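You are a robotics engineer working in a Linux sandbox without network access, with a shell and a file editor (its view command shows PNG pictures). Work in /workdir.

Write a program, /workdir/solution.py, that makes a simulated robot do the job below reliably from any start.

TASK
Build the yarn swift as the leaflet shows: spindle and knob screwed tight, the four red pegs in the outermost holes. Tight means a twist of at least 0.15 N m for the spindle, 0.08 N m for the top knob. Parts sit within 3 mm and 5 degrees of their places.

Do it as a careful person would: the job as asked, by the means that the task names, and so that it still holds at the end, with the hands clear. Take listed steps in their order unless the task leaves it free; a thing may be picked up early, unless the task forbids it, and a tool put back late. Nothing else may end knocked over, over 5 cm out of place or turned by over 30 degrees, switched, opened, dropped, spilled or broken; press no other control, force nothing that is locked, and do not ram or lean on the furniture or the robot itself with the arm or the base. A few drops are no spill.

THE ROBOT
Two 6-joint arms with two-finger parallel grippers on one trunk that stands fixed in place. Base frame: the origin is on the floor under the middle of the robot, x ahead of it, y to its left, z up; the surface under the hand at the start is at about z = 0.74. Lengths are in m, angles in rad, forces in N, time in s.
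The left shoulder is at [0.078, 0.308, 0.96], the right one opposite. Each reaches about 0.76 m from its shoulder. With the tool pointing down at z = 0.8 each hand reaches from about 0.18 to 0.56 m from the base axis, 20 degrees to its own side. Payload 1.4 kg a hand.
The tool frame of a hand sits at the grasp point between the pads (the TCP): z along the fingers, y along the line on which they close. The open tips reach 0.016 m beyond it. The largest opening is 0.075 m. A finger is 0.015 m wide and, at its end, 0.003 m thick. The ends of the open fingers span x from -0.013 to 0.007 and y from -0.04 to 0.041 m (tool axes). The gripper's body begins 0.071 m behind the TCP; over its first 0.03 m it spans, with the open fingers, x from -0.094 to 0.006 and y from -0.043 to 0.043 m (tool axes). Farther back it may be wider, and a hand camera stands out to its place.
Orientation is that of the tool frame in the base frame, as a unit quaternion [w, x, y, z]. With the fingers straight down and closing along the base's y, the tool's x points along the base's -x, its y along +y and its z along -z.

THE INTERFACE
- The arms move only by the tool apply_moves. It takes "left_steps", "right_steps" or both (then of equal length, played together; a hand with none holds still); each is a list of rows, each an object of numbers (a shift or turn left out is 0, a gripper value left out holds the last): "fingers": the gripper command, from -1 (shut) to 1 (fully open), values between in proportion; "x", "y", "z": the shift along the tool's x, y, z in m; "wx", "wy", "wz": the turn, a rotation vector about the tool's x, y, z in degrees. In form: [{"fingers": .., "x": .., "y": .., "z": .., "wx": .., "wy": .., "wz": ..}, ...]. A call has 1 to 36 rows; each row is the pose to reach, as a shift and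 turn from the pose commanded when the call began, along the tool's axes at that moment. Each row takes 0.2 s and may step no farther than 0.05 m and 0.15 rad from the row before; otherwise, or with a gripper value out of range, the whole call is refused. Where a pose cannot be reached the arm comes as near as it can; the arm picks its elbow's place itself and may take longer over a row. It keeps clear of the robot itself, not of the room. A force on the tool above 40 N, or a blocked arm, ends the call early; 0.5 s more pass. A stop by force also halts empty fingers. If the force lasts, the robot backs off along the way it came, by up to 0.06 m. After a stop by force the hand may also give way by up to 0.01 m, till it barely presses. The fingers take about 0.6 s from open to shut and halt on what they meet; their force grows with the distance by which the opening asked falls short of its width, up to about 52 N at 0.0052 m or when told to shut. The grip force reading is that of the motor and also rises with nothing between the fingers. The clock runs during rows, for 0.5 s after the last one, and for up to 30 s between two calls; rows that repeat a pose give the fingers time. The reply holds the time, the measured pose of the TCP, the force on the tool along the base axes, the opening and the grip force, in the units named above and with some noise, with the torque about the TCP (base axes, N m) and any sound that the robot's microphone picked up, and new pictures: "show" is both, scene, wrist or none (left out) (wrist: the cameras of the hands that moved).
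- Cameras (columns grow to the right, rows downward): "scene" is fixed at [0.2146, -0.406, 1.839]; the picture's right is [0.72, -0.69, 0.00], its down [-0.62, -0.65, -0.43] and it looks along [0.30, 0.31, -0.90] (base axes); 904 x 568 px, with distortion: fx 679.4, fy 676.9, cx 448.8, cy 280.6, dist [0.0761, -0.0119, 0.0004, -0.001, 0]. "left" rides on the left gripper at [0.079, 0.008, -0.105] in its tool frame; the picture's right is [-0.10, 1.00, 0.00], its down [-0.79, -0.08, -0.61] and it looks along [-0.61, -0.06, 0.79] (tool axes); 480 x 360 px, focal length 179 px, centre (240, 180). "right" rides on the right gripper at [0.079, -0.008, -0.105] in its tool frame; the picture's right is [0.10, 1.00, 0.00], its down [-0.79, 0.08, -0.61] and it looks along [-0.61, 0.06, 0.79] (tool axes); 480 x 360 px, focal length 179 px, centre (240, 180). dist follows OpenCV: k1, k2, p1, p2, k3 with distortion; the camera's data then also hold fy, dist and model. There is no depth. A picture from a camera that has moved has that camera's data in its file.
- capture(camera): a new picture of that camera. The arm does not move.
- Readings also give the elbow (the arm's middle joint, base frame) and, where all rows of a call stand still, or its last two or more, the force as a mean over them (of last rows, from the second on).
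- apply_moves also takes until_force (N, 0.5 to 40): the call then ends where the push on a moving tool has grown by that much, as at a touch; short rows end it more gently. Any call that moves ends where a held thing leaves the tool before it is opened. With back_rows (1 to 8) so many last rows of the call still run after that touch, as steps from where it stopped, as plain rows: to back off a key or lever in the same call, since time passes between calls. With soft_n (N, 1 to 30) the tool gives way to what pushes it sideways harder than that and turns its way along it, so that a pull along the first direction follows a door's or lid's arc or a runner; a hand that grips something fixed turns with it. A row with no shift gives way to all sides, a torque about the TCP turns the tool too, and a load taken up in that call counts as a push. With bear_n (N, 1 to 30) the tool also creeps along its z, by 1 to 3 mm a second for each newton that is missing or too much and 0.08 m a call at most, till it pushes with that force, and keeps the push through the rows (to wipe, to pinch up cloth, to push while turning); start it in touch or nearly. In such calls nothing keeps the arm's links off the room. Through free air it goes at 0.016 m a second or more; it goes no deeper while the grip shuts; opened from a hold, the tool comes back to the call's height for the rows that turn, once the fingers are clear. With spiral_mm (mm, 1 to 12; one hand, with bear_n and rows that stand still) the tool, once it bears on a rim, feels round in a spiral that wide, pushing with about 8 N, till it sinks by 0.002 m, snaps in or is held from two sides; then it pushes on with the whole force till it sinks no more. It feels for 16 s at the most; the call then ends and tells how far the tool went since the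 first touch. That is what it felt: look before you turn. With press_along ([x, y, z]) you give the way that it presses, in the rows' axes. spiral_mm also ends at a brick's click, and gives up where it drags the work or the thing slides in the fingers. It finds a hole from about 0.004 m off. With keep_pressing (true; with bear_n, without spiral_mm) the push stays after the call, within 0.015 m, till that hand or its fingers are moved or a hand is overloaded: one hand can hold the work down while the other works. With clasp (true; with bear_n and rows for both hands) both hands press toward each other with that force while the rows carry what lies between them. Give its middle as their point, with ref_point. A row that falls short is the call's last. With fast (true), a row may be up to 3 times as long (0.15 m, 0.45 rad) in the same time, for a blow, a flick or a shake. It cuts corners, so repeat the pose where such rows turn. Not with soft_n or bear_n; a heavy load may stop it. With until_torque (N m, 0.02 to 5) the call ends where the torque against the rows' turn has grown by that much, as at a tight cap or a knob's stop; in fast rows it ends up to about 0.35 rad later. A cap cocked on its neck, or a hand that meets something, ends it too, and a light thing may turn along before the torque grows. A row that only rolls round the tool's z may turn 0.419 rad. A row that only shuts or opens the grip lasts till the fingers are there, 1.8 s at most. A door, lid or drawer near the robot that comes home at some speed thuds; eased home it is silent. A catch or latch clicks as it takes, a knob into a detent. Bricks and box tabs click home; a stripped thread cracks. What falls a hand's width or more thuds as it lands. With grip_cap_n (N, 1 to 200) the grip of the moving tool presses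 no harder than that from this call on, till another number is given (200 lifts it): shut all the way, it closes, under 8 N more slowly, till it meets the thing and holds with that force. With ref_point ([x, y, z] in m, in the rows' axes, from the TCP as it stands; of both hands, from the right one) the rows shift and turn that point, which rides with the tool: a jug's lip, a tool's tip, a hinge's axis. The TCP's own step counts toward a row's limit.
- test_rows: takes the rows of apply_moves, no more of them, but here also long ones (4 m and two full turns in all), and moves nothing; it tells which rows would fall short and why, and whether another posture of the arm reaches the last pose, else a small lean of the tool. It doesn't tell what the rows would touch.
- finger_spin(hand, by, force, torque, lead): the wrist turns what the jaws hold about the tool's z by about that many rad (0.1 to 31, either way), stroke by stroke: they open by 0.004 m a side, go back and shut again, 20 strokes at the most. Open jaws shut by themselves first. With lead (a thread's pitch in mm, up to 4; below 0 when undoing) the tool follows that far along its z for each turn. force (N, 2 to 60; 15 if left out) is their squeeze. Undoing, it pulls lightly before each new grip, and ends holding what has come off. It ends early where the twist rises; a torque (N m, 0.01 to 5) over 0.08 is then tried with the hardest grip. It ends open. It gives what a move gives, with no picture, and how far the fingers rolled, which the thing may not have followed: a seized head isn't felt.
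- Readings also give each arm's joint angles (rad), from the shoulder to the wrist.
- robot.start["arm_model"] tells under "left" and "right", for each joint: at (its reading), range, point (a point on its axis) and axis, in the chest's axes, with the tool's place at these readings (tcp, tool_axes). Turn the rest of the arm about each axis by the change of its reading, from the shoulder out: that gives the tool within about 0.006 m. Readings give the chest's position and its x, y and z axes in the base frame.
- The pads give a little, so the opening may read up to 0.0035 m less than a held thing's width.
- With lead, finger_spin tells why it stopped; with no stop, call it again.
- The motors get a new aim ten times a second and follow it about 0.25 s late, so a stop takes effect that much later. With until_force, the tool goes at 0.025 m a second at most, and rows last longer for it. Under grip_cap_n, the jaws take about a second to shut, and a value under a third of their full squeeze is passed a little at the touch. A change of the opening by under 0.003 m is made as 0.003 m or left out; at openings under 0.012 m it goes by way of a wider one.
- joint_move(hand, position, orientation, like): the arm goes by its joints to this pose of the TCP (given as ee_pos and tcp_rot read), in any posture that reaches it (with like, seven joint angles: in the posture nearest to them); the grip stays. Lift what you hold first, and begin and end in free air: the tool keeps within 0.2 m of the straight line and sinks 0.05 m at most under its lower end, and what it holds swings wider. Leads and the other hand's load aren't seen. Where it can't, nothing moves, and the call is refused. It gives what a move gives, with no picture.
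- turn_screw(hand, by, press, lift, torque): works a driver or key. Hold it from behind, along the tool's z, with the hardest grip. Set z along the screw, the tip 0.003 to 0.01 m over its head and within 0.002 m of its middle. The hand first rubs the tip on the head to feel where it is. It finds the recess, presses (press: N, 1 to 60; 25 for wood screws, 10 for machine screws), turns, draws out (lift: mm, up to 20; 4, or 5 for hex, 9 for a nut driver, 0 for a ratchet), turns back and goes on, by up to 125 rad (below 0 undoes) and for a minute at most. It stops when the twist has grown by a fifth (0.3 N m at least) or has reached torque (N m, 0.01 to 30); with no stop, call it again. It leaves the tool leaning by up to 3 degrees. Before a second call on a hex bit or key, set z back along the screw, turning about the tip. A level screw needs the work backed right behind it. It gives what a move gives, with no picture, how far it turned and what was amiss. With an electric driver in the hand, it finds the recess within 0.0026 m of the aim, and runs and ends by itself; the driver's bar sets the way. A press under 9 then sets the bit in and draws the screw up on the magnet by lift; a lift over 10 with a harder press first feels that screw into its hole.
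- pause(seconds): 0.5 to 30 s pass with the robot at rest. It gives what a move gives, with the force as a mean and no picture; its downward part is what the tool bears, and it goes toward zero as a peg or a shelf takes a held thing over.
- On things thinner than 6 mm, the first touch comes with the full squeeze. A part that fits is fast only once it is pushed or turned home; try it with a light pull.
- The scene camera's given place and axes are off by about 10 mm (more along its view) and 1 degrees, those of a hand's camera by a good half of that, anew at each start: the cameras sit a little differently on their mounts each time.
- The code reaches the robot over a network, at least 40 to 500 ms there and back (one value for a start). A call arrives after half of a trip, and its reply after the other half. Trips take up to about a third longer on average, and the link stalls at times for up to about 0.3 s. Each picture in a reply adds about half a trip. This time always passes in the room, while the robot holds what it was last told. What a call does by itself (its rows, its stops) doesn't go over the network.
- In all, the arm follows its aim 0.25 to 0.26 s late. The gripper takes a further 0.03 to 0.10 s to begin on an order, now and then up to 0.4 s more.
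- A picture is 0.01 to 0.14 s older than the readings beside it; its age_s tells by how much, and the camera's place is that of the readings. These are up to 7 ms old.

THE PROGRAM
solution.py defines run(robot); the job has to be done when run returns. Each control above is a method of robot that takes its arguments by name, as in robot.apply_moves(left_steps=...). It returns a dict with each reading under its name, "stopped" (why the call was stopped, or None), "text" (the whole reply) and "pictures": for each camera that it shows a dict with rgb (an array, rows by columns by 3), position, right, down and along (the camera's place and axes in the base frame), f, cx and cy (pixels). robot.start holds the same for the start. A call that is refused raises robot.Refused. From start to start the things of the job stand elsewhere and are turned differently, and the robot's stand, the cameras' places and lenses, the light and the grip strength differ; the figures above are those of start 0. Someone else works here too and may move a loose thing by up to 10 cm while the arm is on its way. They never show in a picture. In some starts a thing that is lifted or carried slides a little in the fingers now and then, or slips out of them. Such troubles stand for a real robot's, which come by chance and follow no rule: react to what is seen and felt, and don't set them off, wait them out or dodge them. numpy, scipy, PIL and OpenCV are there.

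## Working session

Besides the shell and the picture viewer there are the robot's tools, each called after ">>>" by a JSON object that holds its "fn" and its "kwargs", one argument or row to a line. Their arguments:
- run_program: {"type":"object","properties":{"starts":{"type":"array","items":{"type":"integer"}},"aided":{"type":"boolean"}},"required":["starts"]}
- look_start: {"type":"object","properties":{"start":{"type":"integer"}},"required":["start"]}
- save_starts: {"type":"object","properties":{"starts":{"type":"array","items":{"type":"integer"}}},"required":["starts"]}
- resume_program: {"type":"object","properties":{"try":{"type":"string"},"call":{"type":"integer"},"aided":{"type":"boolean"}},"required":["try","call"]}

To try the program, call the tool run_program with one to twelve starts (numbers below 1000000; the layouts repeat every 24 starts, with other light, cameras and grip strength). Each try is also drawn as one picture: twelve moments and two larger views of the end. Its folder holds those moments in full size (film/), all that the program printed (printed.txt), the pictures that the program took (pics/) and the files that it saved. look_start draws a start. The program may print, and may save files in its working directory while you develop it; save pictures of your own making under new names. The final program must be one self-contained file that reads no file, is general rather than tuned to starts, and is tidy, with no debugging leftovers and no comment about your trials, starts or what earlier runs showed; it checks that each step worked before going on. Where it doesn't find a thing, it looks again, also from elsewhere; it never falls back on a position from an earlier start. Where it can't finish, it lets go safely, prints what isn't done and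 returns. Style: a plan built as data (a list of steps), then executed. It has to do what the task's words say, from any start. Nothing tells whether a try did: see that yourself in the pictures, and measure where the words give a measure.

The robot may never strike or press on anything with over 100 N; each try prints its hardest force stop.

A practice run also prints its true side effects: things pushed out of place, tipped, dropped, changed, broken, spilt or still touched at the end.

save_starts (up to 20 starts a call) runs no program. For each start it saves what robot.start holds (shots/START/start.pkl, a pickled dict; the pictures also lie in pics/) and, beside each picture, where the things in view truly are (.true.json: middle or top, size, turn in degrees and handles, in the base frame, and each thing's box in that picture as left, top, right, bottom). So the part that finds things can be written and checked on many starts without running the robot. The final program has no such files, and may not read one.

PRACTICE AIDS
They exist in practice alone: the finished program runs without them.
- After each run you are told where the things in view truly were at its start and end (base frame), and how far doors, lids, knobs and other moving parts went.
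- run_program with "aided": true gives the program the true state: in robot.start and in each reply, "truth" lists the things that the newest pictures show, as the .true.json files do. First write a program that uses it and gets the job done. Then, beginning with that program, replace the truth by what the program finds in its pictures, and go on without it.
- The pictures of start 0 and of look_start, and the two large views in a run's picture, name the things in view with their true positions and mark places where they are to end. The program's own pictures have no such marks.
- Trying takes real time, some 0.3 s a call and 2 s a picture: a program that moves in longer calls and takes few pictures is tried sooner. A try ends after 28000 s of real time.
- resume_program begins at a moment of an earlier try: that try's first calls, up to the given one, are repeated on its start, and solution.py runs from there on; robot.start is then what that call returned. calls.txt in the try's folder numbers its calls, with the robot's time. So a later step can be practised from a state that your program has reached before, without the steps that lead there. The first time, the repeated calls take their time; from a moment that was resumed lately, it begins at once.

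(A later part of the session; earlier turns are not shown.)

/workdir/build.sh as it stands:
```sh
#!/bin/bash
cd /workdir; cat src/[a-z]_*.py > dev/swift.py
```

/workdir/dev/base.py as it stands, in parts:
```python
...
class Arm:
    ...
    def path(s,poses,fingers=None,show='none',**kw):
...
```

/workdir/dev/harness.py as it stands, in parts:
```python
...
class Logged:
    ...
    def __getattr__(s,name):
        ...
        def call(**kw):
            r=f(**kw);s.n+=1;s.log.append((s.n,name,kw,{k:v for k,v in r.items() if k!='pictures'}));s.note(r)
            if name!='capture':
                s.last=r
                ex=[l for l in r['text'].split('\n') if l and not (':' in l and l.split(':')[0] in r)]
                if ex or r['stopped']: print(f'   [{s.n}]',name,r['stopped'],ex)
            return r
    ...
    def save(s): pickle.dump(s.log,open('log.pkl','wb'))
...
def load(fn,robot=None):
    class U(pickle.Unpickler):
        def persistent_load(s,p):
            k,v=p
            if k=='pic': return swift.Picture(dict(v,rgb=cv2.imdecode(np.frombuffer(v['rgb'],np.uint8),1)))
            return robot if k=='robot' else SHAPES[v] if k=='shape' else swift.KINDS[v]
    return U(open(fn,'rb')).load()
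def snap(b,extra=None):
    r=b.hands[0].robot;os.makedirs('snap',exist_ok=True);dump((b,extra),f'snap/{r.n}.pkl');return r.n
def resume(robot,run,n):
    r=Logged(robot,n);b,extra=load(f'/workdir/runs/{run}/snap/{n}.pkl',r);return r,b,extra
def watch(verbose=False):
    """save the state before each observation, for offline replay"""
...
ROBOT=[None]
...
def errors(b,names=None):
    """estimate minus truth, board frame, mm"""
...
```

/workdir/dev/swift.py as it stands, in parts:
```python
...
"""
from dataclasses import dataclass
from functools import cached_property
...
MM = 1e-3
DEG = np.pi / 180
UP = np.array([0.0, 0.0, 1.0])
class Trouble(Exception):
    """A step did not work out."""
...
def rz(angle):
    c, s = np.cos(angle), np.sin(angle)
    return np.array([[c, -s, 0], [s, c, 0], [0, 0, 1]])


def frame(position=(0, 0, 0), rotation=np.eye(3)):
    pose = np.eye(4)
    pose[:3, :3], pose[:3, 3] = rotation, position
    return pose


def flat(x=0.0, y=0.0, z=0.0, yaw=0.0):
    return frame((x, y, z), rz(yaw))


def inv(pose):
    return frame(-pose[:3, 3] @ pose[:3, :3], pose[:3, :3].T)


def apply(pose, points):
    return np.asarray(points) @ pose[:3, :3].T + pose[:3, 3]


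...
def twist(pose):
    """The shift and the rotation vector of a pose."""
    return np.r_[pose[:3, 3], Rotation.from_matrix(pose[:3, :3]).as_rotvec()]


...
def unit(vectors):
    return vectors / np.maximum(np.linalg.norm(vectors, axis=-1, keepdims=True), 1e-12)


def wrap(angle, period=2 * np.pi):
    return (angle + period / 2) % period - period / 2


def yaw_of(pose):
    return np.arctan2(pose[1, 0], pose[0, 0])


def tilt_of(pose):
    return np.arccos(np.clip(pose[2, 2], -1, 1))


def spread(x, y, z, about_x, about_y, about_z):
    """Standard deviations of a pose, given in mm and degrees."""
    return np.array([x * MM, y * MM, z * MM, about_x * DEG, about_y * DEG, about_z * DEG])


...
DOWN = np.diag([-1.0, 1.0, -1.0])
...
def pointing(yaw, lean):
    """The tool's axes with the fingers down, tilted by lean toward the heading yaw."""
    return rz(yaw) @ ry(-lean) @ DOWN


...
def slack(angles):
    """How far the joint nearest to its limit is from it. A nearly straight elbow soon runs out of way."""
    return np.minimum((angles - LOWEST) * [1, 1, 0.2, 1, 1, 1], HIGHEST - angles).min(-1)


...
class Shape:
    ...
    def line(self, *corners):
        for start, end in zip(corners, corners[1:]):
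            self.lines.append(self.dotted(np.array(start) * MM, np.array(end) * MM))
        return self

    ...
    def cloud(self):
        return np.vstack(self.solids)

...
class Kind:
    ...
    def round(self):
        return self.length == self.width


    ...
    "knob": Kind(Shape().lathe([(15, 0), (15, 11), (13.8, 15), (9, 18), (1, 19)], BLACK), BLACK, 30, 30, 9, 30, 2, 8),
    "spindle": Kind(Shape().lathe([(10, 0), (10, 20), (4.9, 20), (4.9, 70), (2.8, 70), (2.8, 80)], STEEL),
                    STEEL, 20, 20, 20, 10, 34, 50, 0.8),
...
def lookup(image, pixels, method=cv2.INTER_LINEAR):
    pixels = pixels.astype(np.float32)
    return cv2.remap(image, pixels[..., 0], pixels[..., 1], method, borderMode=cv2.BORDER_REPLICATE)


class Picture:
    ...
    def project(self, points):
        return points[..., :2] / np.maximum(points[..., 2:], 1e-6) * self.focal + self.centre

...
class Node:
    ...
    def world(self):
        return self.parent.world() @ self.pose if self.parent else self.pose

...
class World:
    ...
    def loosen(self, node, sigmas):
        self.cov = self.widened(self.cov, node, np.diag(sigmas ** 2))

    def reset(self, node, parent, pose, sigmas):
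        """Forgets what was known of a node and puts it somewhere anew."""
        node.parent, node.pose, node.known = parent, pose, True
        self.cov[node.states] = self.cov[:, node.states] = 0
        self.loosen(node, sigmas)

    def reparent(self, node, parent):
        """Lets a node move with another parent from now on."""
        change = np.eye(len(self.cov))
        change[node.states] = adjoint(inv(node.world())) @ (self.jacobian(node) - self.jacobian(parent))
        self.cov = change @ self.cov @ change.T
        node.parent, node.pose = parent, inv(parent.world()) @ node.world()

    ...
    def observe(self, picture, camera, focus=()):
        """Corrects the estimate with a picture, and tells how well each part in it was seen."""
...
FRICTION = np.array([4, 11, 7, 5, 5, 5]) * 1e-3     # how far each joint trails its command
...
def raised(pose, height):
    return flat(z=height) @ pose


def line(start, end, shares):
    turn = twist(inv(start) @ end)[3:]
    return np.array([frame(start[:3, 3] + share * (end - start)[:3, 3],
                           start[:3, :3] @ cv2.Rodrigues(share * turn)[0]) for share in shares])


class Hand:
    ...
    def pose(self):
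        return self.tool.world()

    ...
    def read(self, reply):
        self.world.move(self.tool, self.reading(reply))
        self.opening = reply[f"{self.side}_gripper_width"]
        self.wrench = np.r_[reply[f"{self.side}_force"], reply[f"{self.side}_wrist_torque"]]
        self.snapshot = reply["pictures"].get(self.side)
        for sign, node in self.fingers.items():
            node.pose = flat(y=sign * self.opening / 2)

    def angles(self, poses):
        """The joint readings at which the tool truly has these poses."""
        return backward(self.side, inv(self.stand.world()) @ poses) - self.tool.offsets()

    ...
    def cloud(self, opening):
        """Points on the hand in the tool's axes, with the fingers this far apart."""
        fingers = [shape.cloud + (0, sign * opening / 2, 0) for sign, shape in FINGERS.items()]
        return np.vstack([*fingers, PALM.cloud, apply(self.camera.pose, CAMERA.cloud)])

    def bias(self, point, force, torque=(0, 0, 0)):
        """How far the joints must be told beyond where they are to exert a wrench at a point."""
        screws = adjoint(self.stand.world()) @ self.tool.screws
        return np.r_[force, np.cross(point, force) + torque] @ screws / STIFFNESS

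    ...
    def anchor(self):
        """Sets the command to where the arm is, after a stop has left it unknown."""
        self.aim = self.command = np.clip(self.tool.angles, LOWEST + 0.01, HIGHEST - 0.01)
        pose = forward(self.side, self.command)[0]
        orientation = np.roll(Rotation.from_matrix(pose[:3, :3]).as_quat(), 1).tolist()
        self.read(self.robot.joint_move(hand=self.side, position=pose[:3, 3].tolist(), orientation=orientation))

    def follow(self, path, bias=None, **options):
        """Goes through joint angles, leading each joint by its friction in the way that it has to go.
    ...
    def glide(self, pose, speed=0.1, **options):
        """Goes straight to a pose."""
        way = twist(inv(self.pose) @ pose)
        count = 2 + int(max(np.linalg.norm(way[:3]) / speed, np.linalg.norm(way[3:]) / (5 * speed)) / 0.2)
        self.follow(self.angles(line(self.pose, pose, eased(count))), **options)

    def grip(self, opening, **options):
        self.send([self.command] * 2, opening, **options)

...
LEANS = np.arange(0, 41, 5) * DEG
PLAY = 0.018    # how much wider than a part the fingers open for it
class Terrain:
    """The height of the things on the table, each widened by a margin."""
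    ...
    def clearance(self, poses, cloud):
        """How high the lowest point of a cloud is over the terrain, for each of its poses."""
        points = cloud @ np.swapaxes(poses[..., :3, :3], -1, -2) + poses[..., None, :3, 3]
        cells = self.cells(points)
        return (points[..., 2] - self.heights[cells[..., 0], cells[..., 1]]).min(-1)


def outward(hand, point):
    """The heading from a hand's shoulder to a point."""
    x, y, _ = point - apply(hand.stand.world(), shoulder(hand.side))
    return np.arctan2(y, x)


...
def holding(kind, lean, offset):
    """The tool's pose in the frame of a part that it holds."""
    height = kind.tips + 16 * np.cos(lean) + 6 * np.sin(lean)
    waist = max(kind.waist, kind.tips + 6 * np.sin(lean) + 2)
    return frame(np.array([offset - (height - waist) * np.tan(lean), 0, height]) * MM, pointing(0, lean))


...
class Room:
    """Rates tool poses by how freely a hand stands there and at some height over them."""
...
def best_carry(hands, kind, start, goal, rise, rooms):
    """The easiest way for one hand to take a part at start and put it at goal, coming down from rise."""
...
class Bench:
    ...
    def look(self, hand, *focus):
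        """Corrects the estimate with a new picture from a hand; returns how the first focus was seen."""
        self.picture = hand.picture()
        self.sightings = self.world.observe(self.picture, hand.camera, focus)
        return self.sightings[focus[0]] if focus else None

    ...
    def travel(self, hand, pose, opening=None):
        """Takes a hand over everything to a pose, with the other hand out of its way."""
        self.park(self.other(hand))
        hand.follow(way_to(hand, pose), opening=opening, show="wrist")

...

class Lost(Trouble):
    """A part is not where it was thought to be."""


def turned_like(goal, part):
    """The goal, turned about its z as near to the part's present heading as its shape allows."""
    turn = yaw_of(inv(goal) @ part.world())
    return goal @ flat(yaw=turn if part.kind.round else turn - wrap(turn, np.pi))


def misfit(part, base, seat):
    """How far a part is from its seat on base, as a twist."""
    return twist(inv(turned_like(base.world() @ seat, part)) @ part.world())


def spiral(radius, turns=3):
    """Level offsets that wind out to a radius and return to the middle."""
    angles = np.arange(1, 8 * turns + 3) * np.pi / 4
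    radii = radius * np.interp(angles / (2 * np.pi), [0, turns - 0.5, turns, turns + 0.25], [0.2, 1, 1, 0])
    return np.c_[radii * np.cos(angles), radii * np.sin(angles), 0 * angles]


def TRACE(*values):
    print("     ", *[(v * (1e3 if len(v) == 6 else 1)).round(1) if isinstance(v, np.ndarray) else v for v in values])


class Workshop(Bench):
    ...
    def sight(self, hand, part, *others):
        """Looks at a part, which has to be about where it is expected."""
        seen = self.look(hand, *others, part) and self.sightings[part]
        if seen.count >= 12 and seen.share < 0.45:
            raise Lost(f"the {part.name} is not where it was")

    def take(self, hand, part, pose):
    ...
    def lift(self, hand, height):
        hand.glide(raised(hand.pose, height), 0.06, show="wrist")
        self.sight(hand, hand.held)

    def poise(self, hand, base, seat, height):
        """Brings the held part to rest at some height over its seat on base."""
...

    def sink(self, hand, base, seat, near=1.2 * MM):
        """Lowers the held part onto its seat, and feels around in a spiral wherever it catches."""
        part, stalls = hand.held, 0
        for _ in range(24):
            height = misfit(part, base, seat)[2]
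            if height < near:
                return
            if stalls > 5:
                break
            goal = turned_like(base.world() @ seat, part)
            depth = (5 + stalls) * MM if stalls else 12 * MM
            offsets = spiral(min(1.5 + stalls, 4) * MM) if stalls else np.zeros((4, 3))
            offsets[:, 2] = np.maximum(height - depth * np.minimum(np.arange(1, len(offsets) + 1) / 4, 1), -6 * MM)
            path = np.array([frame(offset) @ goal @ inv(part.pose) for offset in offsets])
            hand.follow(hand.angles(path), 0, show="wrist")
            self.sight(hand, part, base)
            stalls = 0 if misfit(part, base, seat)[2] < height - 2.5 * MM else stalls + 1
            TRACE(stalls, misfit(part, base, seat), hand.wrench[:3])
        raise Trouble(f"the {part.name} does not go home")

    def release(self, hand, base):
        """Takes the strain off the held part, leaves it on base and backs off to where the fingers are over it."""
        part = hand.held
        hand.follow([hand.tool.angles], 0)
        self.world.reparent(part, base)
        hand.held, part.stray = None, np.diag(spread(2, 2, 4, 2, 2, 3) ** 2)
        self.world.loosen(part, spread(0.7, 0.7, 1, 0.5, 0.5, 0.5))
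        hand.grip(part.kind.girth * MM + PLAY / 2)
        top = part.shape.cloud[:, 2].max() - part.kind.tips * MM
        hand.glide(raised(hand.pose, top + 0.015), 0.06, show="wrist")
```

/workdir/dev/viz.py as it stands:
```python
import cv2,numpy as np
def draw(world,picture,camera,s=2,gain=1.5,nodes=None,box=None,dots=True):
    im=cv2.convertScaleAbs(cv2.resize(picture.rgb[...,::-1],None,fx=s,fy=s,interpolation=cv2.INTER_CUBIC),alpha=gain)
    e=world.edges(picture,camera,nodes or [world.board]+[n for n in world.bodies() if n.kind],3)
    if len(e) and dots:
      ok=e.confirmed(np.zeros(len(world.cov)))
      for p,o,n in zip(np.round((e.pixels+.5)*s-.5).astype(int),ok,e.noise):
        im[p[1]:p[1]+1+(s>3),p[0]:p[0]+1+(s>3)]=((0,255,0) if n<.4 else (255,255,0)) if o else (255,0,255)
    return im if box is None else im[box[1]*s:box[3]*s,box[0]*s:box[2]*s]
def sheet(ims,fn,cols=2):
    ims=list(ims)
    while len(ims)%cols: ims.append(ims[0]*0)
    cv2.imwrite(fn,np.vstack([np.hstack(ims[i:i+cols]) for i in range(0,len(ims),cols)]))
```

```bash
cd /workdir && cat > solution.py <<'E'
import sys; sys.path.insert(0,'/workdir/dev')
from swift import *
from harness import *
def mm(v): return (np.array(v)*1e3).round(1)
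def run(robot):
    robot,b,c=resume(robot,'014_start9',19);ROBOT[0]=robot;W=b.world;watch(False)
    for h in b.hands: h.friction,h.trim=FRICTION,np.zeros(6)
    h=c.hand;part=h.held;base=b.parts['studded foot'];seat=flat(yaw=np.pi/2)
    try:
        b.travel(h,raised(c.put,.04));b.sight(h,part,base)
        b.poise(h,base,seat@flat(.001,.0015),.024);print(mm(misfit(part,base,seat)))
        for i in range(2):
            r=robot.apply_moves(right_steps=[{}]*3,bear_n=5,spiral_mm=4,press_along=(-h.pose[2,:3]).tolist(),show='wrist');h.read(r);b.sight(h,part,base);print(r['time'],mm(misfit(part,base,seat)),mm(base.world()[:3,3]),r['text'].split('chest axes')[1])
    except Trouble as e: print(e)
    finally: robot.save();print(robot.n)
E
```

```text
(no output)
```

>>> {"fn": "resume_program", "kwargs": {
  "try": "014_start9",
  "call": 19
}}

```text
start 9: the program ran to its end; ended at 101 s after 4 calls; force stops 0; side effects: ys board is still touched; ys cross is still touched; picture: runs/018_start9/film.png
truly, at the start (base frame, m): studded foot middle [0.485, 0.0, 0.763], turned -90.0 degrees; cross foot middle [0.475, -0.335, 0.758], turned 0.0 degrees; wooden collar middle [0.576, -0.112, 0.768], turned 89.0 degrees; bearing ring middle [0.472, -0.403, 0.744], turned 140.0 degrees; lower arm middle [0.278, 0.0, 0.757], turned -90.0 degrees; upper arm middle [0.338, 0.0, 0.757], turned -90.0 degrees; brass washer middle [0.305, -0.27, 0.758], turned -90.0 degrees; skein peg middle [0.56, 0.325, 0.796], turned -90.0 degrees; skein peg middle [0.49, 0.325, 0.796], turned -90.0 degrees; skein peg middle [0.56, 0.27, 0.796], turned -90.0 degrees; skein peg middle [0.49, 0.27, 0.796], turned -90.0 degrees; spindle middle [0.56, 0.19, 0.788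], turned -90.0 degrees; top knob middle [0.45, -0.255, 0.757], turned -90.0 degrees; tea towel middle [0.402, 0.501, 0.76], its own corners [[0.445, 0.488, 0.741], [0.481, 0.608, 0.742], [0.404, 0.588, 0.742], [0.287, 0.444, 0.741]], 24% lying open; work board middle [0.43, 0.0, 0.752], turned -90.0 degrees
truly, at the end (base frame, m): studded foot middle [0.485, 0.0, 0.763], turned -90.0 degrees; cross foot middle [0.485, 0.0, 0.759], turned 1.0 degrees; wooden collar middle [0.576, -0.112, 0.768], turned 89.0 degrees; bearing ring middle [0.472, -0.403, 0.744], turned 140.0 degrees; lower arm middle [0.278, 0.0, 0.757], turned -90.0 degrees; upper arm middle [0.338, 0.0, 0.757], turned -90.0 degrees; brass washer middle [0.305, -0.27, 0.758], turned -90.0 degrees; skein peg middle [0.56, 0.325, 0.796], turned -90.0 degrees; skein peg middle [0.49, 0.325, 0.796], turned -90.0 degrees; skein peg middle [0.56, 0.27, 0.796], turned -90.0 degrees; skein peg middle [0.49, 0.27, 0.796], turned -90.0 degrees; spindle middle [0.56, 0.19, 0.788], turned -90.0 degrees; top knob middle [0.45, -0.255, 0.757], turned -90.0 degrees; work board middle [0.43, 0.0, 0.752], turned -90.0 degrees; tea towel middle [0.402, 0.501, 0.76], its own corners [[0.445, 0.488, 0.741], [0.481, 0.608, 0.742], [0.404, 0.588, 0.742], [0.287, 0.444, 0.741]], 24% lying open; swift leaflet middle [0.731, -0.335, 0.873], turned -90.0 degrees
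[ 0.4  1.  25.7 -0.2  2.9  0.4]
   [22] apply_moves stopped in row 3 (right hand): it sank and bears again, or is held from two sides; the commanded pose is now the measured one []
83.1 [-0.  -0.  -0.3 -1.7 -0.3  0. ] [54.6  0.1 -0. ] : [[1.0, 0.0, 0.0], [0.0, 1.0, 0.0], [0.0, 0.0, 1.0]]
stopped in row 3 (right hand): it sank and bears again, or is held from two sides; the commanded pose is now the measured one
101.2 [  0.2  -1.    1.1 -43.6   3.5  10. ] [54.6  0.1 -0. ] : [[1.0, 0.0, 0.0], [0.0, 1.0, 0.0], [0.0, 0.0, 1.0]]
23
```

```bash
cd /workdir && python3 - <<'E'
p='src/d_hands.py';s=open(p).read()
s=s.replace('''        self.read(self.robot.joint_move(hand=self.side, position=pose[:3, 3].tolist(), orientation=orientation))
''','''        with suppress(self.robot.Refused):
            self.read(self.robot.joint_move(hand=self.side, position=pose[:3, 3].tolist(), orientation=orientation))
''')
s=s.replace('''    def grip(self''','''    def feel(self, force, radius):
        """Bears down and feels round in a spiral till the held part sinks."""
        self.read(self.robot.apply_moves(**{f"{self.side}_steps": [{}] * 3}, bear_n=force, spiral_mm=radius / MM,
                                         press_along=(-self.pose[2, :3]).tolist(), show="wrist"))
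        self.anchor()

    def grip(self''').replace(''', press_along=(-self.pose[2, :3]).tolist(), show="wrist"))''',''', press_along=(-self.pose[2, :3]).tolist()))''').replace('''tolist(), show="wrist"))
        self.anchor()''','''tolist()))
        self.anchor()''')
open(p,'w').write(s)
p='src/a_geometry.py';s=open(p).read()
s=s.replace("from dataclasses","from contextlib import suppress\nfrom dataclasses")
open(p,'w').write(s)
E
./build.sh; cat > solution.py <<'E'
import sys; sys.path.insert(0,'/workdir/dev')
from swift import *
from harness import *
def mm(v): return (np.array(v)*1e3).round(1)
def run(robot):
    robot,b,c=resume(robot,'014_start9',19);ROBOT[0]=robot;W=b.world;watch(False)
    for h in b.hands: h.friction,h.trim=FRICTION,np.zeros(6)
    h=c.hand;part=h.held;base=b.parts['studded foot'];seat=flat(yaw=np.pi/2)
    try:
        b.travel(h,raised(c.put,.04));b.sight(h,part,base)
        for off in ((2,0),(0,2),(-2,-1),(0,0)):
            h.glide(raised(h.pose,.026-misfit(part,base,seat)[2]))
            b.poise(h,base,seat@flat(*np.array(off)*MM),.025);print(mm(misfit(part,base,seat)))
            for i in range(3):
                t=robot.last['time'];h.feel(5,.003);b.sight(h,part,base);m=misfit(part,base,seat);print(round(robot.last['time']-t),mm(m),mm(base.world()[:3,3]),mm(twist(part.pose)))
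                if m[2]<.0015: break
        b.release(h,base);b.look(h,part);print(mm(misfit(part,base,seat)),snap(b))
    except Trouble as e: print(e)
    finally: robot.save();print(robot.n)
E
sed -i "s/if ex or r\['stopped'\]: print(f'   \[{s.n}\]',name,r\['stopped'\],ex)/if ex or r['stopped']: print(f'   [{s.n}]',(r['stopped'] or '').split(': ',1)[-1].replace('; the commanded pose is now the measured one',''),*ex)/" dev/harness.py
```

```text
(no output)
```

>>> {"fn": "resume_program", "kwargs": {
  "try": "014_start9",
  "call": 19
}}

```text
start 9: the program ran to its end; ended at 209 s after 30 calls; force stops 0; side effects: ys board is still touched; ys cross is still touched; picture: runs/019_start9/film.png
truly, at the start (base frame, m): studded foot middle [0.485, 0.0, 0.763], turned -90.0 degrees; cross foot middle [0.475, -0.335, 0.758], turned 0.0 degrees; wooden collar middle [0.576, -0.112, 0.768], turned 89.0 degrees; bearing ring middle [0.472, -0.403, 0.744], turned 140.0 degrees; lower arm middle [0.278, 0.0, 0.757], turned -90.0 degrees; upper arm middle [0.338, 0.0, 0.757], turned -90.0 degrees; brass washer middle [0.305, -0.27, 0.758], turned -90.0 degrees; skein peg middle [0.56, 0.325, 0.796], turned -90.0 degrees; skein peg middle [0.49, 0.325, 0.796], turned -90.0 degrees; skein peg middle [0.56, 0.27, 0.796], turned -90.0 degrees; skein peg middle [0.49, 0.27, 0.796], turned -90.0 degrees; spindle middle [0.56, 0.19, 0.788], turned -90.0 degrees; top knob middle [0.45, -0.255, 0.757], turned -90.0 degrees; tea towel middle [0.402, 0.501, 0.76], its own corners [[0.445, 0.488, 0.741], [0.481, 0.608, 0.742], [0.404, 0.588, 0.742], [0.287, 0.444, 0.741]], 24% lying open; work board middle [0.43, 0.0, 0.752], turned -90.0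 degrees
truly, at the end (base frame, m): studded foot middle [0.497, 0.005, 0.763], turned -91.0 degrees; cross foot middle [0.497, 0.005, 0.76], turned -1.0 degrees; wooden collar middle [0.576, -0.112, 0.768], turned 89.0 degrees; bearing ring middle [0.472, -0.403, 0.744], turned 140.0 degrees; lower arm middle [0.278, 0.0, 0.757], turned -90.0 degrees; upper arm middle [0.338, 0.0, 0.757], turned -90.0 degrees; brass washer middle [0.305, -0.27, 0.758], turned -90.0 degrees; skein peg middle [0.56, 0.325, 0.796], turned -90.0 degrees; skein peg middle [0.49, 0.325, 0.796], turned -90.0 degrees; skein peg middle [0.56, 0.27, 0.796], turned -90.0 degrees; skein peg middle [0.49, 0.27, 0.796], turned -90.0 degrees; spindle middle [0.56, 0.19, 0.788], turned -90.0 degrees; top knob middle [0.45, -0.255, 0.757], turned -90.0 degrees; work board middle [0.43, 0.0, 0.752], turned -90.0 degrees; tea towel middle [0.402, 0.501, 0.76], its own corners [[0.445, 0.488, 0.741], [0.481, 0.608, 0.742], [0.404, 0.588, 0.742], [0.287, 0.444, 0.741]], 24% lying open; swift leaflet middle [0.731, -0.335, 0.873], turned -90.0 degrees
[ 2.7  0.6 24.1  4.9 -3.   0.5]
20 [ -4.5  -4.5  21.8 -92.1 139.8 -28.7] [54.6  0.1 -0. ] [ -33.1   -0.    32.6 3090.3    5.8 -549.8]
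19 [  -4.4   -4.8   21.9 -109.8  158.8  -41.3] [54.6  0.1 -0. ] [ -31.6    0.    34.2 3072.5    4.5 -637.9]
19 [  -4.4   -5.    22.4 -192.4  159.8  -37.8] [54.6  0.1 -0. ] [ -29.1    0.1   36.  3039.5    6.5 -772.9]
[ 0.4  2.6 25.6  1.7 -2.7  0.1]
   [36] it sank and bears again, or is held from two sides
11 [ 0.6  0.6 10.2  2.1 22.2 15.3] [54.6  0.1 -0. ] [ -29.1    0.2   35.7 3040.8   12.5 -770. ]
19 [ -0.1   0.1  11.3 -25.1  63.2  18.2] [54.6  0.1 -0. ] [ -29.1    0.2   35.6 3040.6   13.6 -769.3]
   [42] it sank and bears again, or is held from two sides
10 [ -0.9  -0.5   3.4 -24.5  27.2   9.6] [54.6  0.1 -0. ] [ -28.     0.3   36.5 3024.4   15.8 -826.9]
[-2.9 -1.4 26.4 -3.4  3.3 -5.9]
the cross foot is not where it was
49
```

```bash
cd /workdir && python3 - <<'E'
p='src/d_hands.py';s=open(p).read()
a=s.index('    def feel(');b=s.index('    def grip(')
s=s[:a]+s[b:]
open(p,'w').write(s)
p='src/g_skills.py';s=open(p).read()
a=s.index('def spiral(');b=s.index('def TRACE')
s=s[:a]+s[b:]
a=s.index('    def sink(');b=s.index('    def release(')
s=s[:a]+'''    def sink(self, hand, base, seat, near=1.2 * MM):
        """Lowers the held part onto its seat. Wherever it catches, it is lifted a little and set down anew."""
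        part, drift, stalls = hand.held, np.zeros(3), 0
        for _ in range(70):
            height = misfit(part, base, seat)[2]
            if height < near:
                return
            if stalls > 24:
                break
            heights = np.maximum(height + np.array(PECK if stalls else DESCENT) * MM, -6 * MM)
            probe = rz(2.4 * stalls)[0] * 0.45 * MM * np.sqrt(max(stalls - 4, 0))
            goal = turned_like(base.world() @ seat, part)
            path = [frame(probe - drift + z * UP) @ goal @ inv(part.pose) for z in heights]
            hand.follow(hand.angles(np.array(path)), 0, show="wrist")
            self.sight(hand, part, base)
            stalls = 0 if misfit(part, base, seat)[2] < height - 2.5 * MM else stalls + 1
            if stalls:
                landed = (part.world() - base.world() @ seat)[:3, 3] - probe
                drift = np.clip(drift + 0.4 * landed * [1, 1, 0], -3 * MM, 3 * MM)
            TRACE(stalls, misfit(part, base, seat), hand.wrench[:3], drift * 1e3)
        raise Trouble(f"the {part.name} does not go home")

'''+s[b:]
s=s.replace('''

class Lost''','''DESCENT, PECK = (-2, -5, -8, -10), (2, 3.5, 3.5, 2, 0, -2, -4, -6)    # heights in mm over where a part has got to


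class Lost''').replace("tool's axes\nDESCENT","tool's axes\nDESCENT")
open(p,'w').write(s)
E
./build.sh; grep -n -A1 "^IN_GRIP" dev/swift.py; cat > solution.py <<'E'
import sys; sys.path.insert(0,'/workdir/dev')
from swift import *
from harness import *
def mm(v): return (np.array(v)*1e3).round(1)
def run(robot):
    robot,b,c=resume(robot,'014_start9',19);ROBOT[0]=robot;W=b.world;watch(False)
    for h in b.hands: h.friction,h.trim=FRICTION,np.zeros(6)
    h=c.hand;part=h.held;base=b.parts['studded foot'];seat=flat(yaw=np.pi/2)
    try:
        b.travel(h,raised(c.put,.04));b.sight(h,part,base)
        b.poise(h,base,seat,.025);print(mm(misfit(part,base,seat)))
        b.sink(h,base,seat);b.release(h,base);b.look(h,part);print(mm(misfit(part,base,seat)),snap(b));watch(True)
        part=b.parts['spindle'];seat=flat(z=.02)
        c=best_carry(b.hands,part.kind,part.world(),base.world()@seat,.03,[Room(W,[part])]*2);h=c.hand
        print(c.strain,h.side,mm(c.take[:3,3]),mm(c.put[:3,3]),tilt_of(c.take@frame(rotation=DOWN))/DEG)
        b.take(h,part,c.take);print('open',h.opening,twist(part.pose))
        b.lift(h,.025);print('snap',snap(b,c),h.wrench)
        b.travel(h,raised(c.put,.03));b.sight(h,part,base)
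        b.poise(h,base,seat,.016);print(mm(misfit(part,base,seat)),snap(b,c))
    except Trouble as e: print(e)
    finally: robot.save();print(robot.n,errors(b));snap(b,c)
E
```

```text
1283:IN_GRIP = np.diag(spread(4, 0, 5, 0, 8, 0) ** 2)    # how a part may slide between the fingers, in the tool's axes
1284-DESCENT, PECK = (-2, -5, -8, -10), (2, 3.5, 3.5, 2, 0, -2, -4, -6)    # heights in mm over where a part has got to
```

>>> {"fn": "resume_program", "kwargs": {
  "try": "014_start9",
  "call": 19,
  "aided": true
}}

```text
start 9: the program ran to its end; ended at 124 s after 22 calls; force stops 0; side effects: ys spindle is still touched; picture: runs/020_start9/film.png
truly, at the start (base frame, m): studded foot middle [0.485, 0.0, 0.763], turned -90.0 degrees; cross foot middle [0.475, -0.335, 0.758], turned 0.0 degrees; wooden collar middle [0.576, -0.112, 0.768], turned 89.0 degrees; bearing ring middle [0.472, -0.403, 0.744], turned 140.0 degrees; lower arm middle [0.278, 0.0, 0.757], turned -90.0 degrees; upper arm middle [0.338, 0.0, 0.757], turned -90.0 degrees; brass washer middle [0.305, -0.27, 0.758], turned -90.0 degrees; skein peg middle [0.56, 0.325, 0.796], turned -90.0 degrees; skein peg middle [0.49, 0.325, 0.796], turned -90.0 degrees; skein peg middle [0.56, 0.27, 0.796], turned -90.0 degrees; skein peg middle [0.49, 0.27, 0.796], turned -90.0 degrees; spindle middle [0.56, 0.19, 0.788], turned -90.0 degrees; top knob middle [0.45, -0.255, 0.757], turned -90.0 degrees; tea towel middle [0.402, 0.501, 0.76], its own corners [[0.445, 0.488, 0.741], [0.481, 0.608, 0.742], [0.404, 0.588, 0.742], [0.287, 0.444, 0.741]], 24% lying open; work board middle [0.43, 0.0, 0.752], turned -90.0 degrees
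truly, at the end (base frame, m): studded foot middle [0.484, 0.0, 0.763], turned -90.0 degrees; cross foot middle [0.484, -0.001, 0.758], turned 0.0 degrees; wooden collar middle [0.576, -0.112, 0.768], turned 89.0 degrees; bearing ring middle [0.472, -0.403, 0.744], turned 140.0 degrees; lower arm middle [0.278, 0.0, 0.757], turned -90.0 degrees; upper arm middle [0.338, 0.0, 0.757], turned -90.0 degrees; brass washer middle [0.305, -0.27, 0.758], turned -90.0 degrees; skein peg middle [0.49, 0.325, 0.796], turned -90.0 degrees; skein peg middle [0.49, 0.27, 0.796], turned -90.0 degrees; spindle middle [0.483, 0.0, 0.822], turned -120.0 degrees; top knob middle [0.45, -0.255, 0.757], turned -90.0 degrees; work board middle [0.43, 0.0, 0.752], turned -90.0 degrees; swift leaflet middle [0.731, -0.335, 0.873], turned -90.0 degrees
[-1.1 -0.2 26.4 -1.6  1.5 -0.8]
      0 [ 0.5  0.7 15.9  1.  -1.5  0. ] [-1.  -2.2  0. ] [0. 0. 0.]
      0 [ 0.1  0.5  9.8 -3.5  2.4 -4.1] [0.1 0.3 1.5] [0. 0. 0.]
      1 [-0.1  0.6  9.6  2.1  0.8 -3.3] [0.3 0.8 4.8] [ 0.  -0.2  0. ]
      2 [-0.8 -0.8  9.9 -1.6  1.2  3.8] [-1.3  0.4  3.2] [0.4 0.1 0. ]
      3 [-0.6 -0.4  9.8 -3.2  1.3 -6. ] [1.2 0.9 3.2] [0.6 0.3 0. ]
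      0 [ 1.4  0.4  4.2  2.1 -2.2 -3.3] [ 0.1 -0.3  0.8] [0.6 0.3 0. ]
      0 [ 1.1  0.3  0.2  2.7 -2.4 -1.3] [-0.5 -0.7  3.3] [0.6 0.3 0. ]
[ 0.3  0.3 -0.4 -0.4 -1.2  0.5] 31
1.2712792930064705 left [130.4 190.5  51.1] [54.1  0.3 71. ] 19.99293543145153
   look[33] all 0.83 tool [ 1.8 -0.2 -0.1  3.7  5.2 -1.1] spindle 111 0.61
   look[34] all 0.78 tool [ 1.1 -1.7 -0.4 -0.2  0.   3.3] spindle 128 0.59
   look[35] all 0.82 tool [-0.6 -1.9  0.1 -1.4  2.8  0.7] spindle 167 0.80 peg 4 91 0.76 STRAYED
open 0.009 [ 0.02  0.    0.05 -0.25 -2.79  0.04]
   look[37] all 0.80 tool [ 1.1  0.5  1.3 -0.5  1.4  0.3] spindle 126 0.63
snap 37 [-0.5   0.2  -2.7   0.   -0.07  0.02]
   look[38] all 0.88 tool [ 0.8  2.  -0.4 -3.3  8.3  5.3] studded foot 174 0.98 spindle 128 0.57
   look[39] all 0.90 tool [ 0.2  1.  -0.1 -0.4  2.6  0.3] studded foot 192 0.97 spindle 122 0.65
   look[40] all 0.89 tool [ 0.1  0.4  0.1 -0.   0.2 -0.5] studded foot 188 0.96 spindle 123 0.63
   look[41] all 0.89 tool [ 0.5 -0.1  0.7 -0.1  2.   0.1] studded foot 195 0.98 spindle 116 0.62
[ 0.2 -0.1 14.1 -2.9  1.2  0. ] 41
41 studd [0, 0, 0] cross [0, 1, 0] lower [-1, 0, 0] upper [-1, 0, 0] colla [0, 0, 0] ring [-2, -2, 0] washe [-2, 0, 0] knob [-1, -1, 1] spind [1, 0, 0] peg 1 [1, 1, 0] peg 2 [1, 1, 0] peg 3 [1, 1, 0] peg 4 [-4, -4, 0]
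```

```bash
cd /workdir && python3 dev/show.py 020 35 37 41 -s 3 -b 160,60,330,260
```

```text
35 {'board': (53, 0.98), 'peg block': (221, 0.68), 'spindle holder': (109, 0.98), 'studded foot': (139, 0.88), 'cross foot': (117, 0.98), 'collar': (68, 0.87), 'spindle': (164, 0.79), 'peg 1': (59, 0.8), 'peg 3': (169, 0.7), 'peg 4': (91, 0.77, 'S')}
37 {'board': (53, 0.94), 'peg block': (203, 0.68), 'spindle holder': (106, 0.95), 'studded foot': (136, 0.82), 'cross foot': (118, 0.95), 'collar': (91, 0.98), 'spindle': (128, 0.63), 'peg 1': (56, 0.73), 'peg 3': (153, 0.76), 'peg 4': (126, 0.77)}
41 {'board': (63, 0.89), 'studded foot': (195, 0.98), 'cross foot': (198, 0.97), 'upper arm': (141, 0.95), 'ring': (30, 0.73), 'knob': (36, 0.81), 'spindle': (112, 0.62)}
```

View /workdir/tmp/w.png

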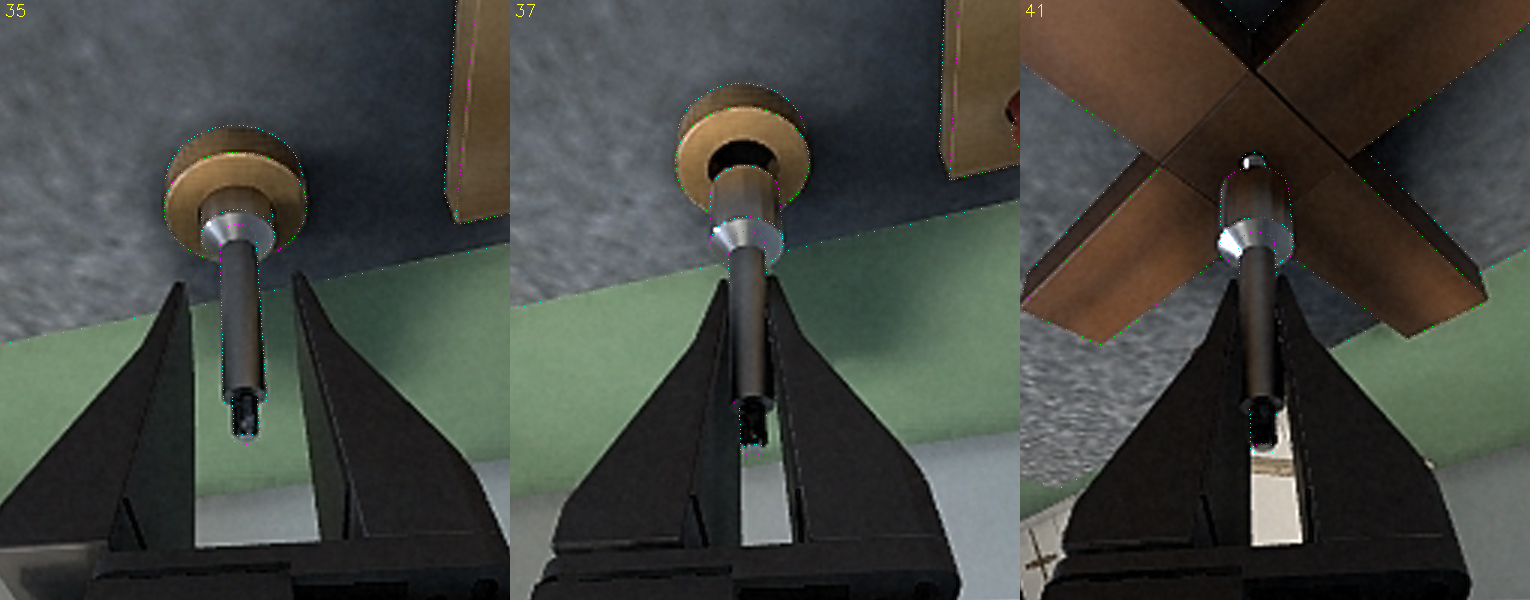

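```bash
cd /workdir && cat > tmp/t9.py <<'E'
import sys,glob; sys.path.insert(0,'/workdir/dev')
from harness import *
from swift import *
from viz import *
ims=[]
for n in (35,37,38,41):
    W,pic,cam,focus=load(f'runs/020_start9/obs/{n:04d}.pkl');W.observe(pic,cam,focus)
    sp=next(k for k in W.nodes if k.name=='spindle')
    # unwarp onto the plane through the axis facing the camera
    e=apply(inv(sp.world()),cam.world()[:3,3]);u=unit(np.array([-e[1],e[0],0]))
    r,z=np.meshgrid(np.arange(-16,16,.125),np.arange(88,-12,-.125))
    P=apply(inv(cam.world())@sp.world(),(r[...,None]*u+z[...,None]*UP)*MM)
    im=np.clip(255*(lookup(pic.rgb,pic.project(P),cv2.INTER_CUBIC).clip(0)/255)**.7,0,255).astype(np.uint8)[...,::-1].copy()
    for zz in range(-10,88,5): cv2.line(im,(0,int((88-zz)*8)),(10 if zz%10 else 20,int((88-zz)*8)),(0,255,255),1)
    for rr in(-10,-5,5,10): cv2.line(im,(int((rr+16)*8),0),(int((rr+16)*8),15),(0,255,255),1)
    ims.append(im);print(e*1e3)
cv2.imwrite('tmp/w.png',np.hstack(ims))
E
python3 tmp/t9.py
```

```text
[-104.11   24.97  127.33]
[-104.8    25.56  124.75]
[-105.13   25.61  125.12]
[-105.7    25.82  125.3 ]
```

View /workdir/tmp/w.png

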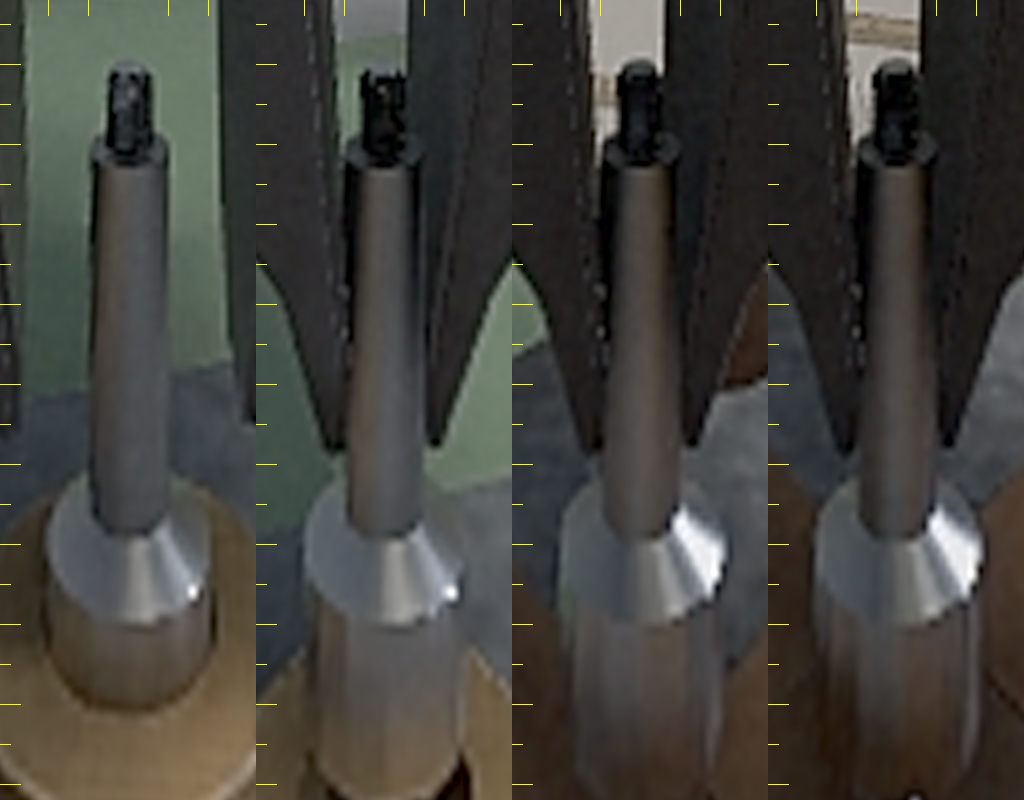

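```bash
cd /workdir && sed -i 's/(10, 20), (4.9, 20), (4.9, 70)/(10, 19.7), (4.9, 25.5), (4.9, 70)/' src/b_shapes.py && ./build.sh; cat > solution.py <<'E'
import sys; sys.path.insert(0,'/workdir/dev')
from swift import *
from harness import *
def mm(v): return (np.array(v)*1e3).round(1)
def tr(name): 
    t=ROBOT[0].seen[name][0];return t['centre'],t['yaw'],t['tilt']
def run(robot):
    robot,b,c=resume(robot,'020_start9',41);ROBOT[0]=robot;W=b.world;watch(False)
    h=c.hand;part=h.held;base=b.parts['studded foot'];seat=flat(z=.02)
    try:
        for i in range(2):
            goal=turned_like(base.world()@seat,part)
            h.follow(h.angles(np.array([raised(goal,z*MM)@inv(part.pose) for z in (14,14,12,10,8,6,4,2)])),0,show='wrist');b.sight(h,part,base);print(mm(misfit(part,base,seat)),h.wrench,tr('spindle'));snap(b,c)
        for k in range(3):
            p=part.world()[:3,3];G=h.pose;bias=h.bias(p,[0,0,-5]);about=lambda a:frame(p)@flat(yaw=a*DEG)@frame(-p)
            h.follow(h.angles(np.array([about(-a)@G for a in np.linspace(4,25,6)])),bias,show='wrist');b.sight(h,part,base);print(mm(misfit(part,base,seat)),h.wrench,tr('spindle'),slack(h.aim));snap(b,c)
    except Trouble as e: print(e)
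    finally: robot.save();print(robot.n,errors(b));snap(b,c)
E
```

```text
(no output)
```

>>> {"fn": "resume_program", "kwargs": {
  "try": "020_start9",
  "call": 41,
  "aided": true
}}

```text
start 9: the program ran to its end; ended at 136 s after 5 calls; force stops 0; side effects: ys spindle is still touched; picture: runs/021_start9/film.png
truly, at the start (base frame, m): studded foot middle [0.485, 0.0, 0.763], turned -90.0 degrees; cross foot middle [0.475, -0.335, 0.758], turned 0.0 degrees; wooden collar middle [0.576, -0.112, 0.768], turned 89.0 degrees; bearing ring middle [0.472, -0.403, 0.744], turned 140.0 degrees; lower arm middle [0.278, 0.0, 0.757], turned -90.0 degrees; upper arm middle [0.338, 0.0, 0.757], turned -90.0 degrees; brass washer middle [0.305, -0.27, 0.758], turned -90.0 degrees; skein peg middle [0.56, 0.325, 0.796], turned -90.0 degrees; skein peg middle [0.49, 0.325, 0.796], turned -90.0 degrees; skein peg middle [0.56, 0.27, 0.796], turned -90.0 degrees; skein peg middle [0.49, 0.27, 0.796], turned -90.0 degrees; spindle middle [0.56, 0.19, 0.788], turned -90.0 degrees; top knob middle [0.45, -0.255, 0.757], turned -90.0 degrees; tea towel middle [0.402, 0.501, 0.76], its own corners [[0.445, 0.488, 0.741], [0.481, 0.608, 0.742], [0.404, 0.588, 0.742], [0.287, 0.444, 0.741]], 24% lying open; work board middle [0.43, 0.0, 0.752], turned -90.0 degrees
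truly, at the end (base frame, m): studded foot middle [0.48, 0.001, 0.764], turned -90.0 degrees; cross foot middle [0.481, 0.001, 0.758], turned 0.0 degrees; wooden collar middle [0.576, -0.112, 0.768], turned 89.0 degrees; bearing ring middle [0.472, -0.403, 0.744], turned 140.0 degrees; lower arm middle [0.278, 0.0, 0.757], turned -90.0 degrees; upper arm middle [0.338, 0.0, 0.757], turned -90.0 degrees; brass washer middle [0.305, -0.27, 0.758], turned -90.0 degrees; skein peg middle [0.49, 0.27, 0.796], turned -90.0 degrees; spindle middle [0.481, 0.001, 0.814], turned 164.0 degrees; top knob middle [0.45, -0.255, 0.757], turned -90.0 degrees; work board middle [0.43, 0.0, 0.752], turned -90.0 degrees; swift leaflet middle [0.731, -0.335, 0.873], turned -90.0 degrees
[ 1.6 -0.5  6.1  1.4 -7.7  0. ] [ 1.7  -0.6   2.7   0.14  0.19 -0.01] ([0.484, -0.001, 0.814], -120.0, 0)
[ 1.2  0.1  6.2 -1.1  7.6  0. ] [ 3.3  -1.5   5.1   0.03  0.05  0.02] ([0.481, 0.001, 0.814], -120.0, 1)
[ 0.8 -0.1  6.   0.2 11.1 -0. ] [-4.2   3.1   3.7  -0.07 -0.12  0.05] ([0.481, 0.001, 0.814], -146.0, 0) 0.12365008097975863
[ 0.9 -0.3  5.7 -4.   8.3  0. ] [-6.1   3.7   3.4   0.   -0.09  0.09] ([0.481, 0.001, 0.814], -171.0, 0) 0.10211670034978902
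[ 0.8 -0.3  5.6 -4.9  9.   0. ] [ 1.6  -1.4   7.4   0.02 -0.1   0.05] ([0.481, 0.001, 0.814], 164.0, 0) 0.06603596625703378
46 studd [0, 0, -1] cross [-1, 0, 0] lower [-1, 0, 0] upper [-1, 0, 0] colla [0, 0, 0] ring [-2, -2, 0] washe [-2, 0, 0] knob [-1, -1, 1] spind [-1, -1, 0] peg 1 [1, 1, 0] peg 2 [1, 1, 0] peg 3 [1, 1, 0] peg 4 [-4, -4, 0]
```

```bash
cd /workdir && cat >> src/e_planning.py <<'E'


def longest_stroke(hand, kind, pose, terrain):
    """The longest clockwise sweep of a hand that holds a round part at pose, as tool poses in the part's frame."""
    heading = outward(hand, pose[:3, 3]) - yaw_of(pose)
    best = []
    for lean in LEANS:
        holds = np.array([flat(yaw=heading + turn * DEG) for turn in np.arange(98, -99, -7)]) @ holding(kind, lean, 0)
        free = (slack(hand.angles(pose @ holds)) > 0.03) & (terrain.clearance(pose @ holds, hand.cloud(kind.girth * MM + PLAY)) > 0)
        for run in np.split(np.arange(len(free)), np.flatnonzero(np.diff(free)) + 1):
            if free[run[0]] and len(run) > len(best) + 1:
                best = holds[run]
    return best
E
./build.sh; cat > solution.py <<'E'
import sys; sys.path.insert(0,'/workdir/dev')
from swift import *
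from harness import *
def mm(v): return (np.array(v)*1e3).round(1)
def tr(name): 
    t=ROBOT[0].seen[name][0];return t['centre'],t['yaw'],t['tilt']
def run(robot):
    robot,b,c=resume(robot,'021_start9',46);ROBOT[0]=robot;W=b.world;watch(False)
    h=c.hand;part=h.held;base=b.parts['studded foot'];seat=flat(z=.02);kind=part.kind
    try:
        W.reparent(b.parts['cross foot'],base)
        h.follow([h.tool.angles],0);W.reparent(part,base);h.held=None;h.grip(kind.girth*MM+PLAY)
        W.reset(part,base,raised(seat,.0056),spread(.2,.2,1,.2,.2,0));part.stray=None
        holds=longest_stroke(h,kind,part.world(),Terrain(W,.003,[part]));print(len(holds),tilt_of(holds[0]@frame(rotation=DOWN))/DEG)
        h.follow(h.angles(np.array([part.world()@flat(yaw=a)@inv(part.world())@h.pose for a in np.linspace(0,wrap(yaw_of(part.world()@holds[len(holds)//2])-yaw_of(h.pose)),10)])))
        h.glide(part.world()@holds[len(holds)//2]);back=holds[len(holds)//2::-1]
        for k in range(5):
            h.follow(h.angles(part.world()@back),show='wrist');W.loosen(part,spread(0,0,.5,0,0,0));b.look(h,base,part);back=holds[::-1]
            print(k,robot.n,mm(misfit(part,base,seat))[2],mm((h.pose-part.world()@holds[0])[:3,3]),tr('spindle'),tr('studded foot'));snap(b,(c,holds))
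            h.grip(0)
            h.follow(h.angles(part.world()@holds),h.bias(part.world()[:3,3],[0,0,-4]),until_torque=.2);print('     ',h.wrench,h.opening)
            h.follow([h.tool.angles],0,opening=kind.girth*MM+PLAY)
    except Trouble as e: print(e)
    finally: robot.save();print(robot.n,errors(b));snap(b,(c,holds))
E
```

```text
(no output)
```

>>> {"fn": "resume_program", "kwargs": {
  "try": "021_start9",
  "call": 46,
  "aided": true
}}

```text
start 9: the program ran to its end; ended at 235 s after 24 calls; force stops 0; side effects: none; picture: runs/022_start9/film.png
truly, at the start (base frame, m): studded foot middle [0.485, 0.0, 0.763], turned -90.0 degrees; cross foot middle [0.475, -0.335, 0.758], turned 0.0 degrees; wooden collar middle [0.576, -0.112, 0.768], turned 89.0 degrees; bearing ring middle [0.472, -0.403, 0.744], turned 140.0 degrees; lower arm middle [0.278, 0.0, 0.757], turned -90.0 degrees; upper arm middle [0.338, 0.0, 0.757], turned -90.0 degrees; brass washer middle [0.305, -0.27, 0.758], turned -90.0 degrees; skein peg middle [0.56, 0.325, 0.796], turned -90.0 degrees; skein peg middle [0.49, 0.325, 0.796], turned -90.0 degrees; skein peg middle [0.56, 0.27, 0.796], turned -90.0 degrees; skein peg middle [0.49, 0.27, 0.796], turned -90.0 degrees; spindle middle [0.56, 0.19, 0.788], turned -90.0 degrees; top knob middle [0.45, -0.255, 0.757], turned -90.0 degrees; tea towel middle [0.402, 0.501, 0.76], its own corners [[0.445, 0.488, 0.741], [0.481, 0.608, 0.742], [0.404, 0.588, 0.742], [0.287, 0.444, 0.741]], 24% lying open; work board middle [0.43, 0.0, 0.752], turned -90.0 degrees
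truly, at the end (base frame, m): studded foot middle [0.481, 0.003, 0.763], turned -90.0 degrees; cross foot middle [0.481, 0.003, 0.758], turned 0.0 degrees; wooden collar middle [0.576, -0.112, 0.768], turned 89.0 degrees; bearing ring middle [0.472, -0.403, 0.744], turned 140.0 degrees; lower arm middle [0.278, 0.0, 0.757], turned -90.0 degrees; upper arm middle [0.338, 0.0, 0.757], turned -90.0 degrees; brass washer middle [0.305, -0.27, 0.758], turned -90.0 degrees; skein peg middle [0.56, 0.325, 0.796], turned -90.0 degrees; skein peg middle [0.49, 0.27, 0.796], turned -90.0 degrees; spindle middle [0.481, 0.003, 0.811], turned -93.0 degrees; top knob middle [0.45, -0.255, 0.757], turned -90.0 degrees; work board middle [0.43, 0.0, 0.752], turned -90.0 degrees; swift leaflet middle [0.731, -0.335, 0.873], turned -90.0 degrees
29 10.000000000000012
0 51 5.8 [-2.5  0.7 -2.3] ([0.48, 0.001, 0.814], 164.0, 0) ([0.48, 0.001, 0.763], -90.0, 0)
      [-3.2   1.8   0.5  -0.18 -0.06  0.04] 0.009
1 55 6.0 [-2.9 -2.4 -2.5] ([0.48, 0.002, 0.813], -31.0, 0) ([0.48, 0.002, 0.763], -90.0, 0)
      [-7.3   5.3   0.8  -0.04 -0.02  0.05] 0.009
2 59 5.2 [-0.9 -3.6 -0.6] ([0.48, 0.003, 0.813], 133.0, 0) ([0.48, 0.003, 0.763], -90.0, 0)
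      [ 5.9  -3.4   1.3  -0.11  0.01  0.04] 0.009
3 63 4.9 [-1.9  0.7 -1.3] ([0.48, 0.003, 0.812], -63.0, 0) ([0.48, 0.003, 0.763], -90.0, 0)
      [ 1.1  -1.2   2.   -0.13  0.07  0.05] 0.0087
4 67 4.2 [-0.7 -0.6  2.3] ([0.48, 0.003, 0.811], 102.0, 0) ([0.48, 0.003, 0.763], -90.0, 0)
      [-4.    3.    2.5  -0.11  0.05  0.05] 0.009
70 studd [-1, 0, 0] cross [-1, 0, 0] lower [-1, 0, 0] upper [-1, 0, 0] colla [0, -1, 0] ring [-2, -2, 0] washe [-2, 0, 0] knob [-1, -1, 1] spind [-1, 0, 1] peg 1 [1, 1, 0] peg 2 [1, 1, 0] peg 3 [71, 1, 0] peg 4 [66, -4, 0]
```

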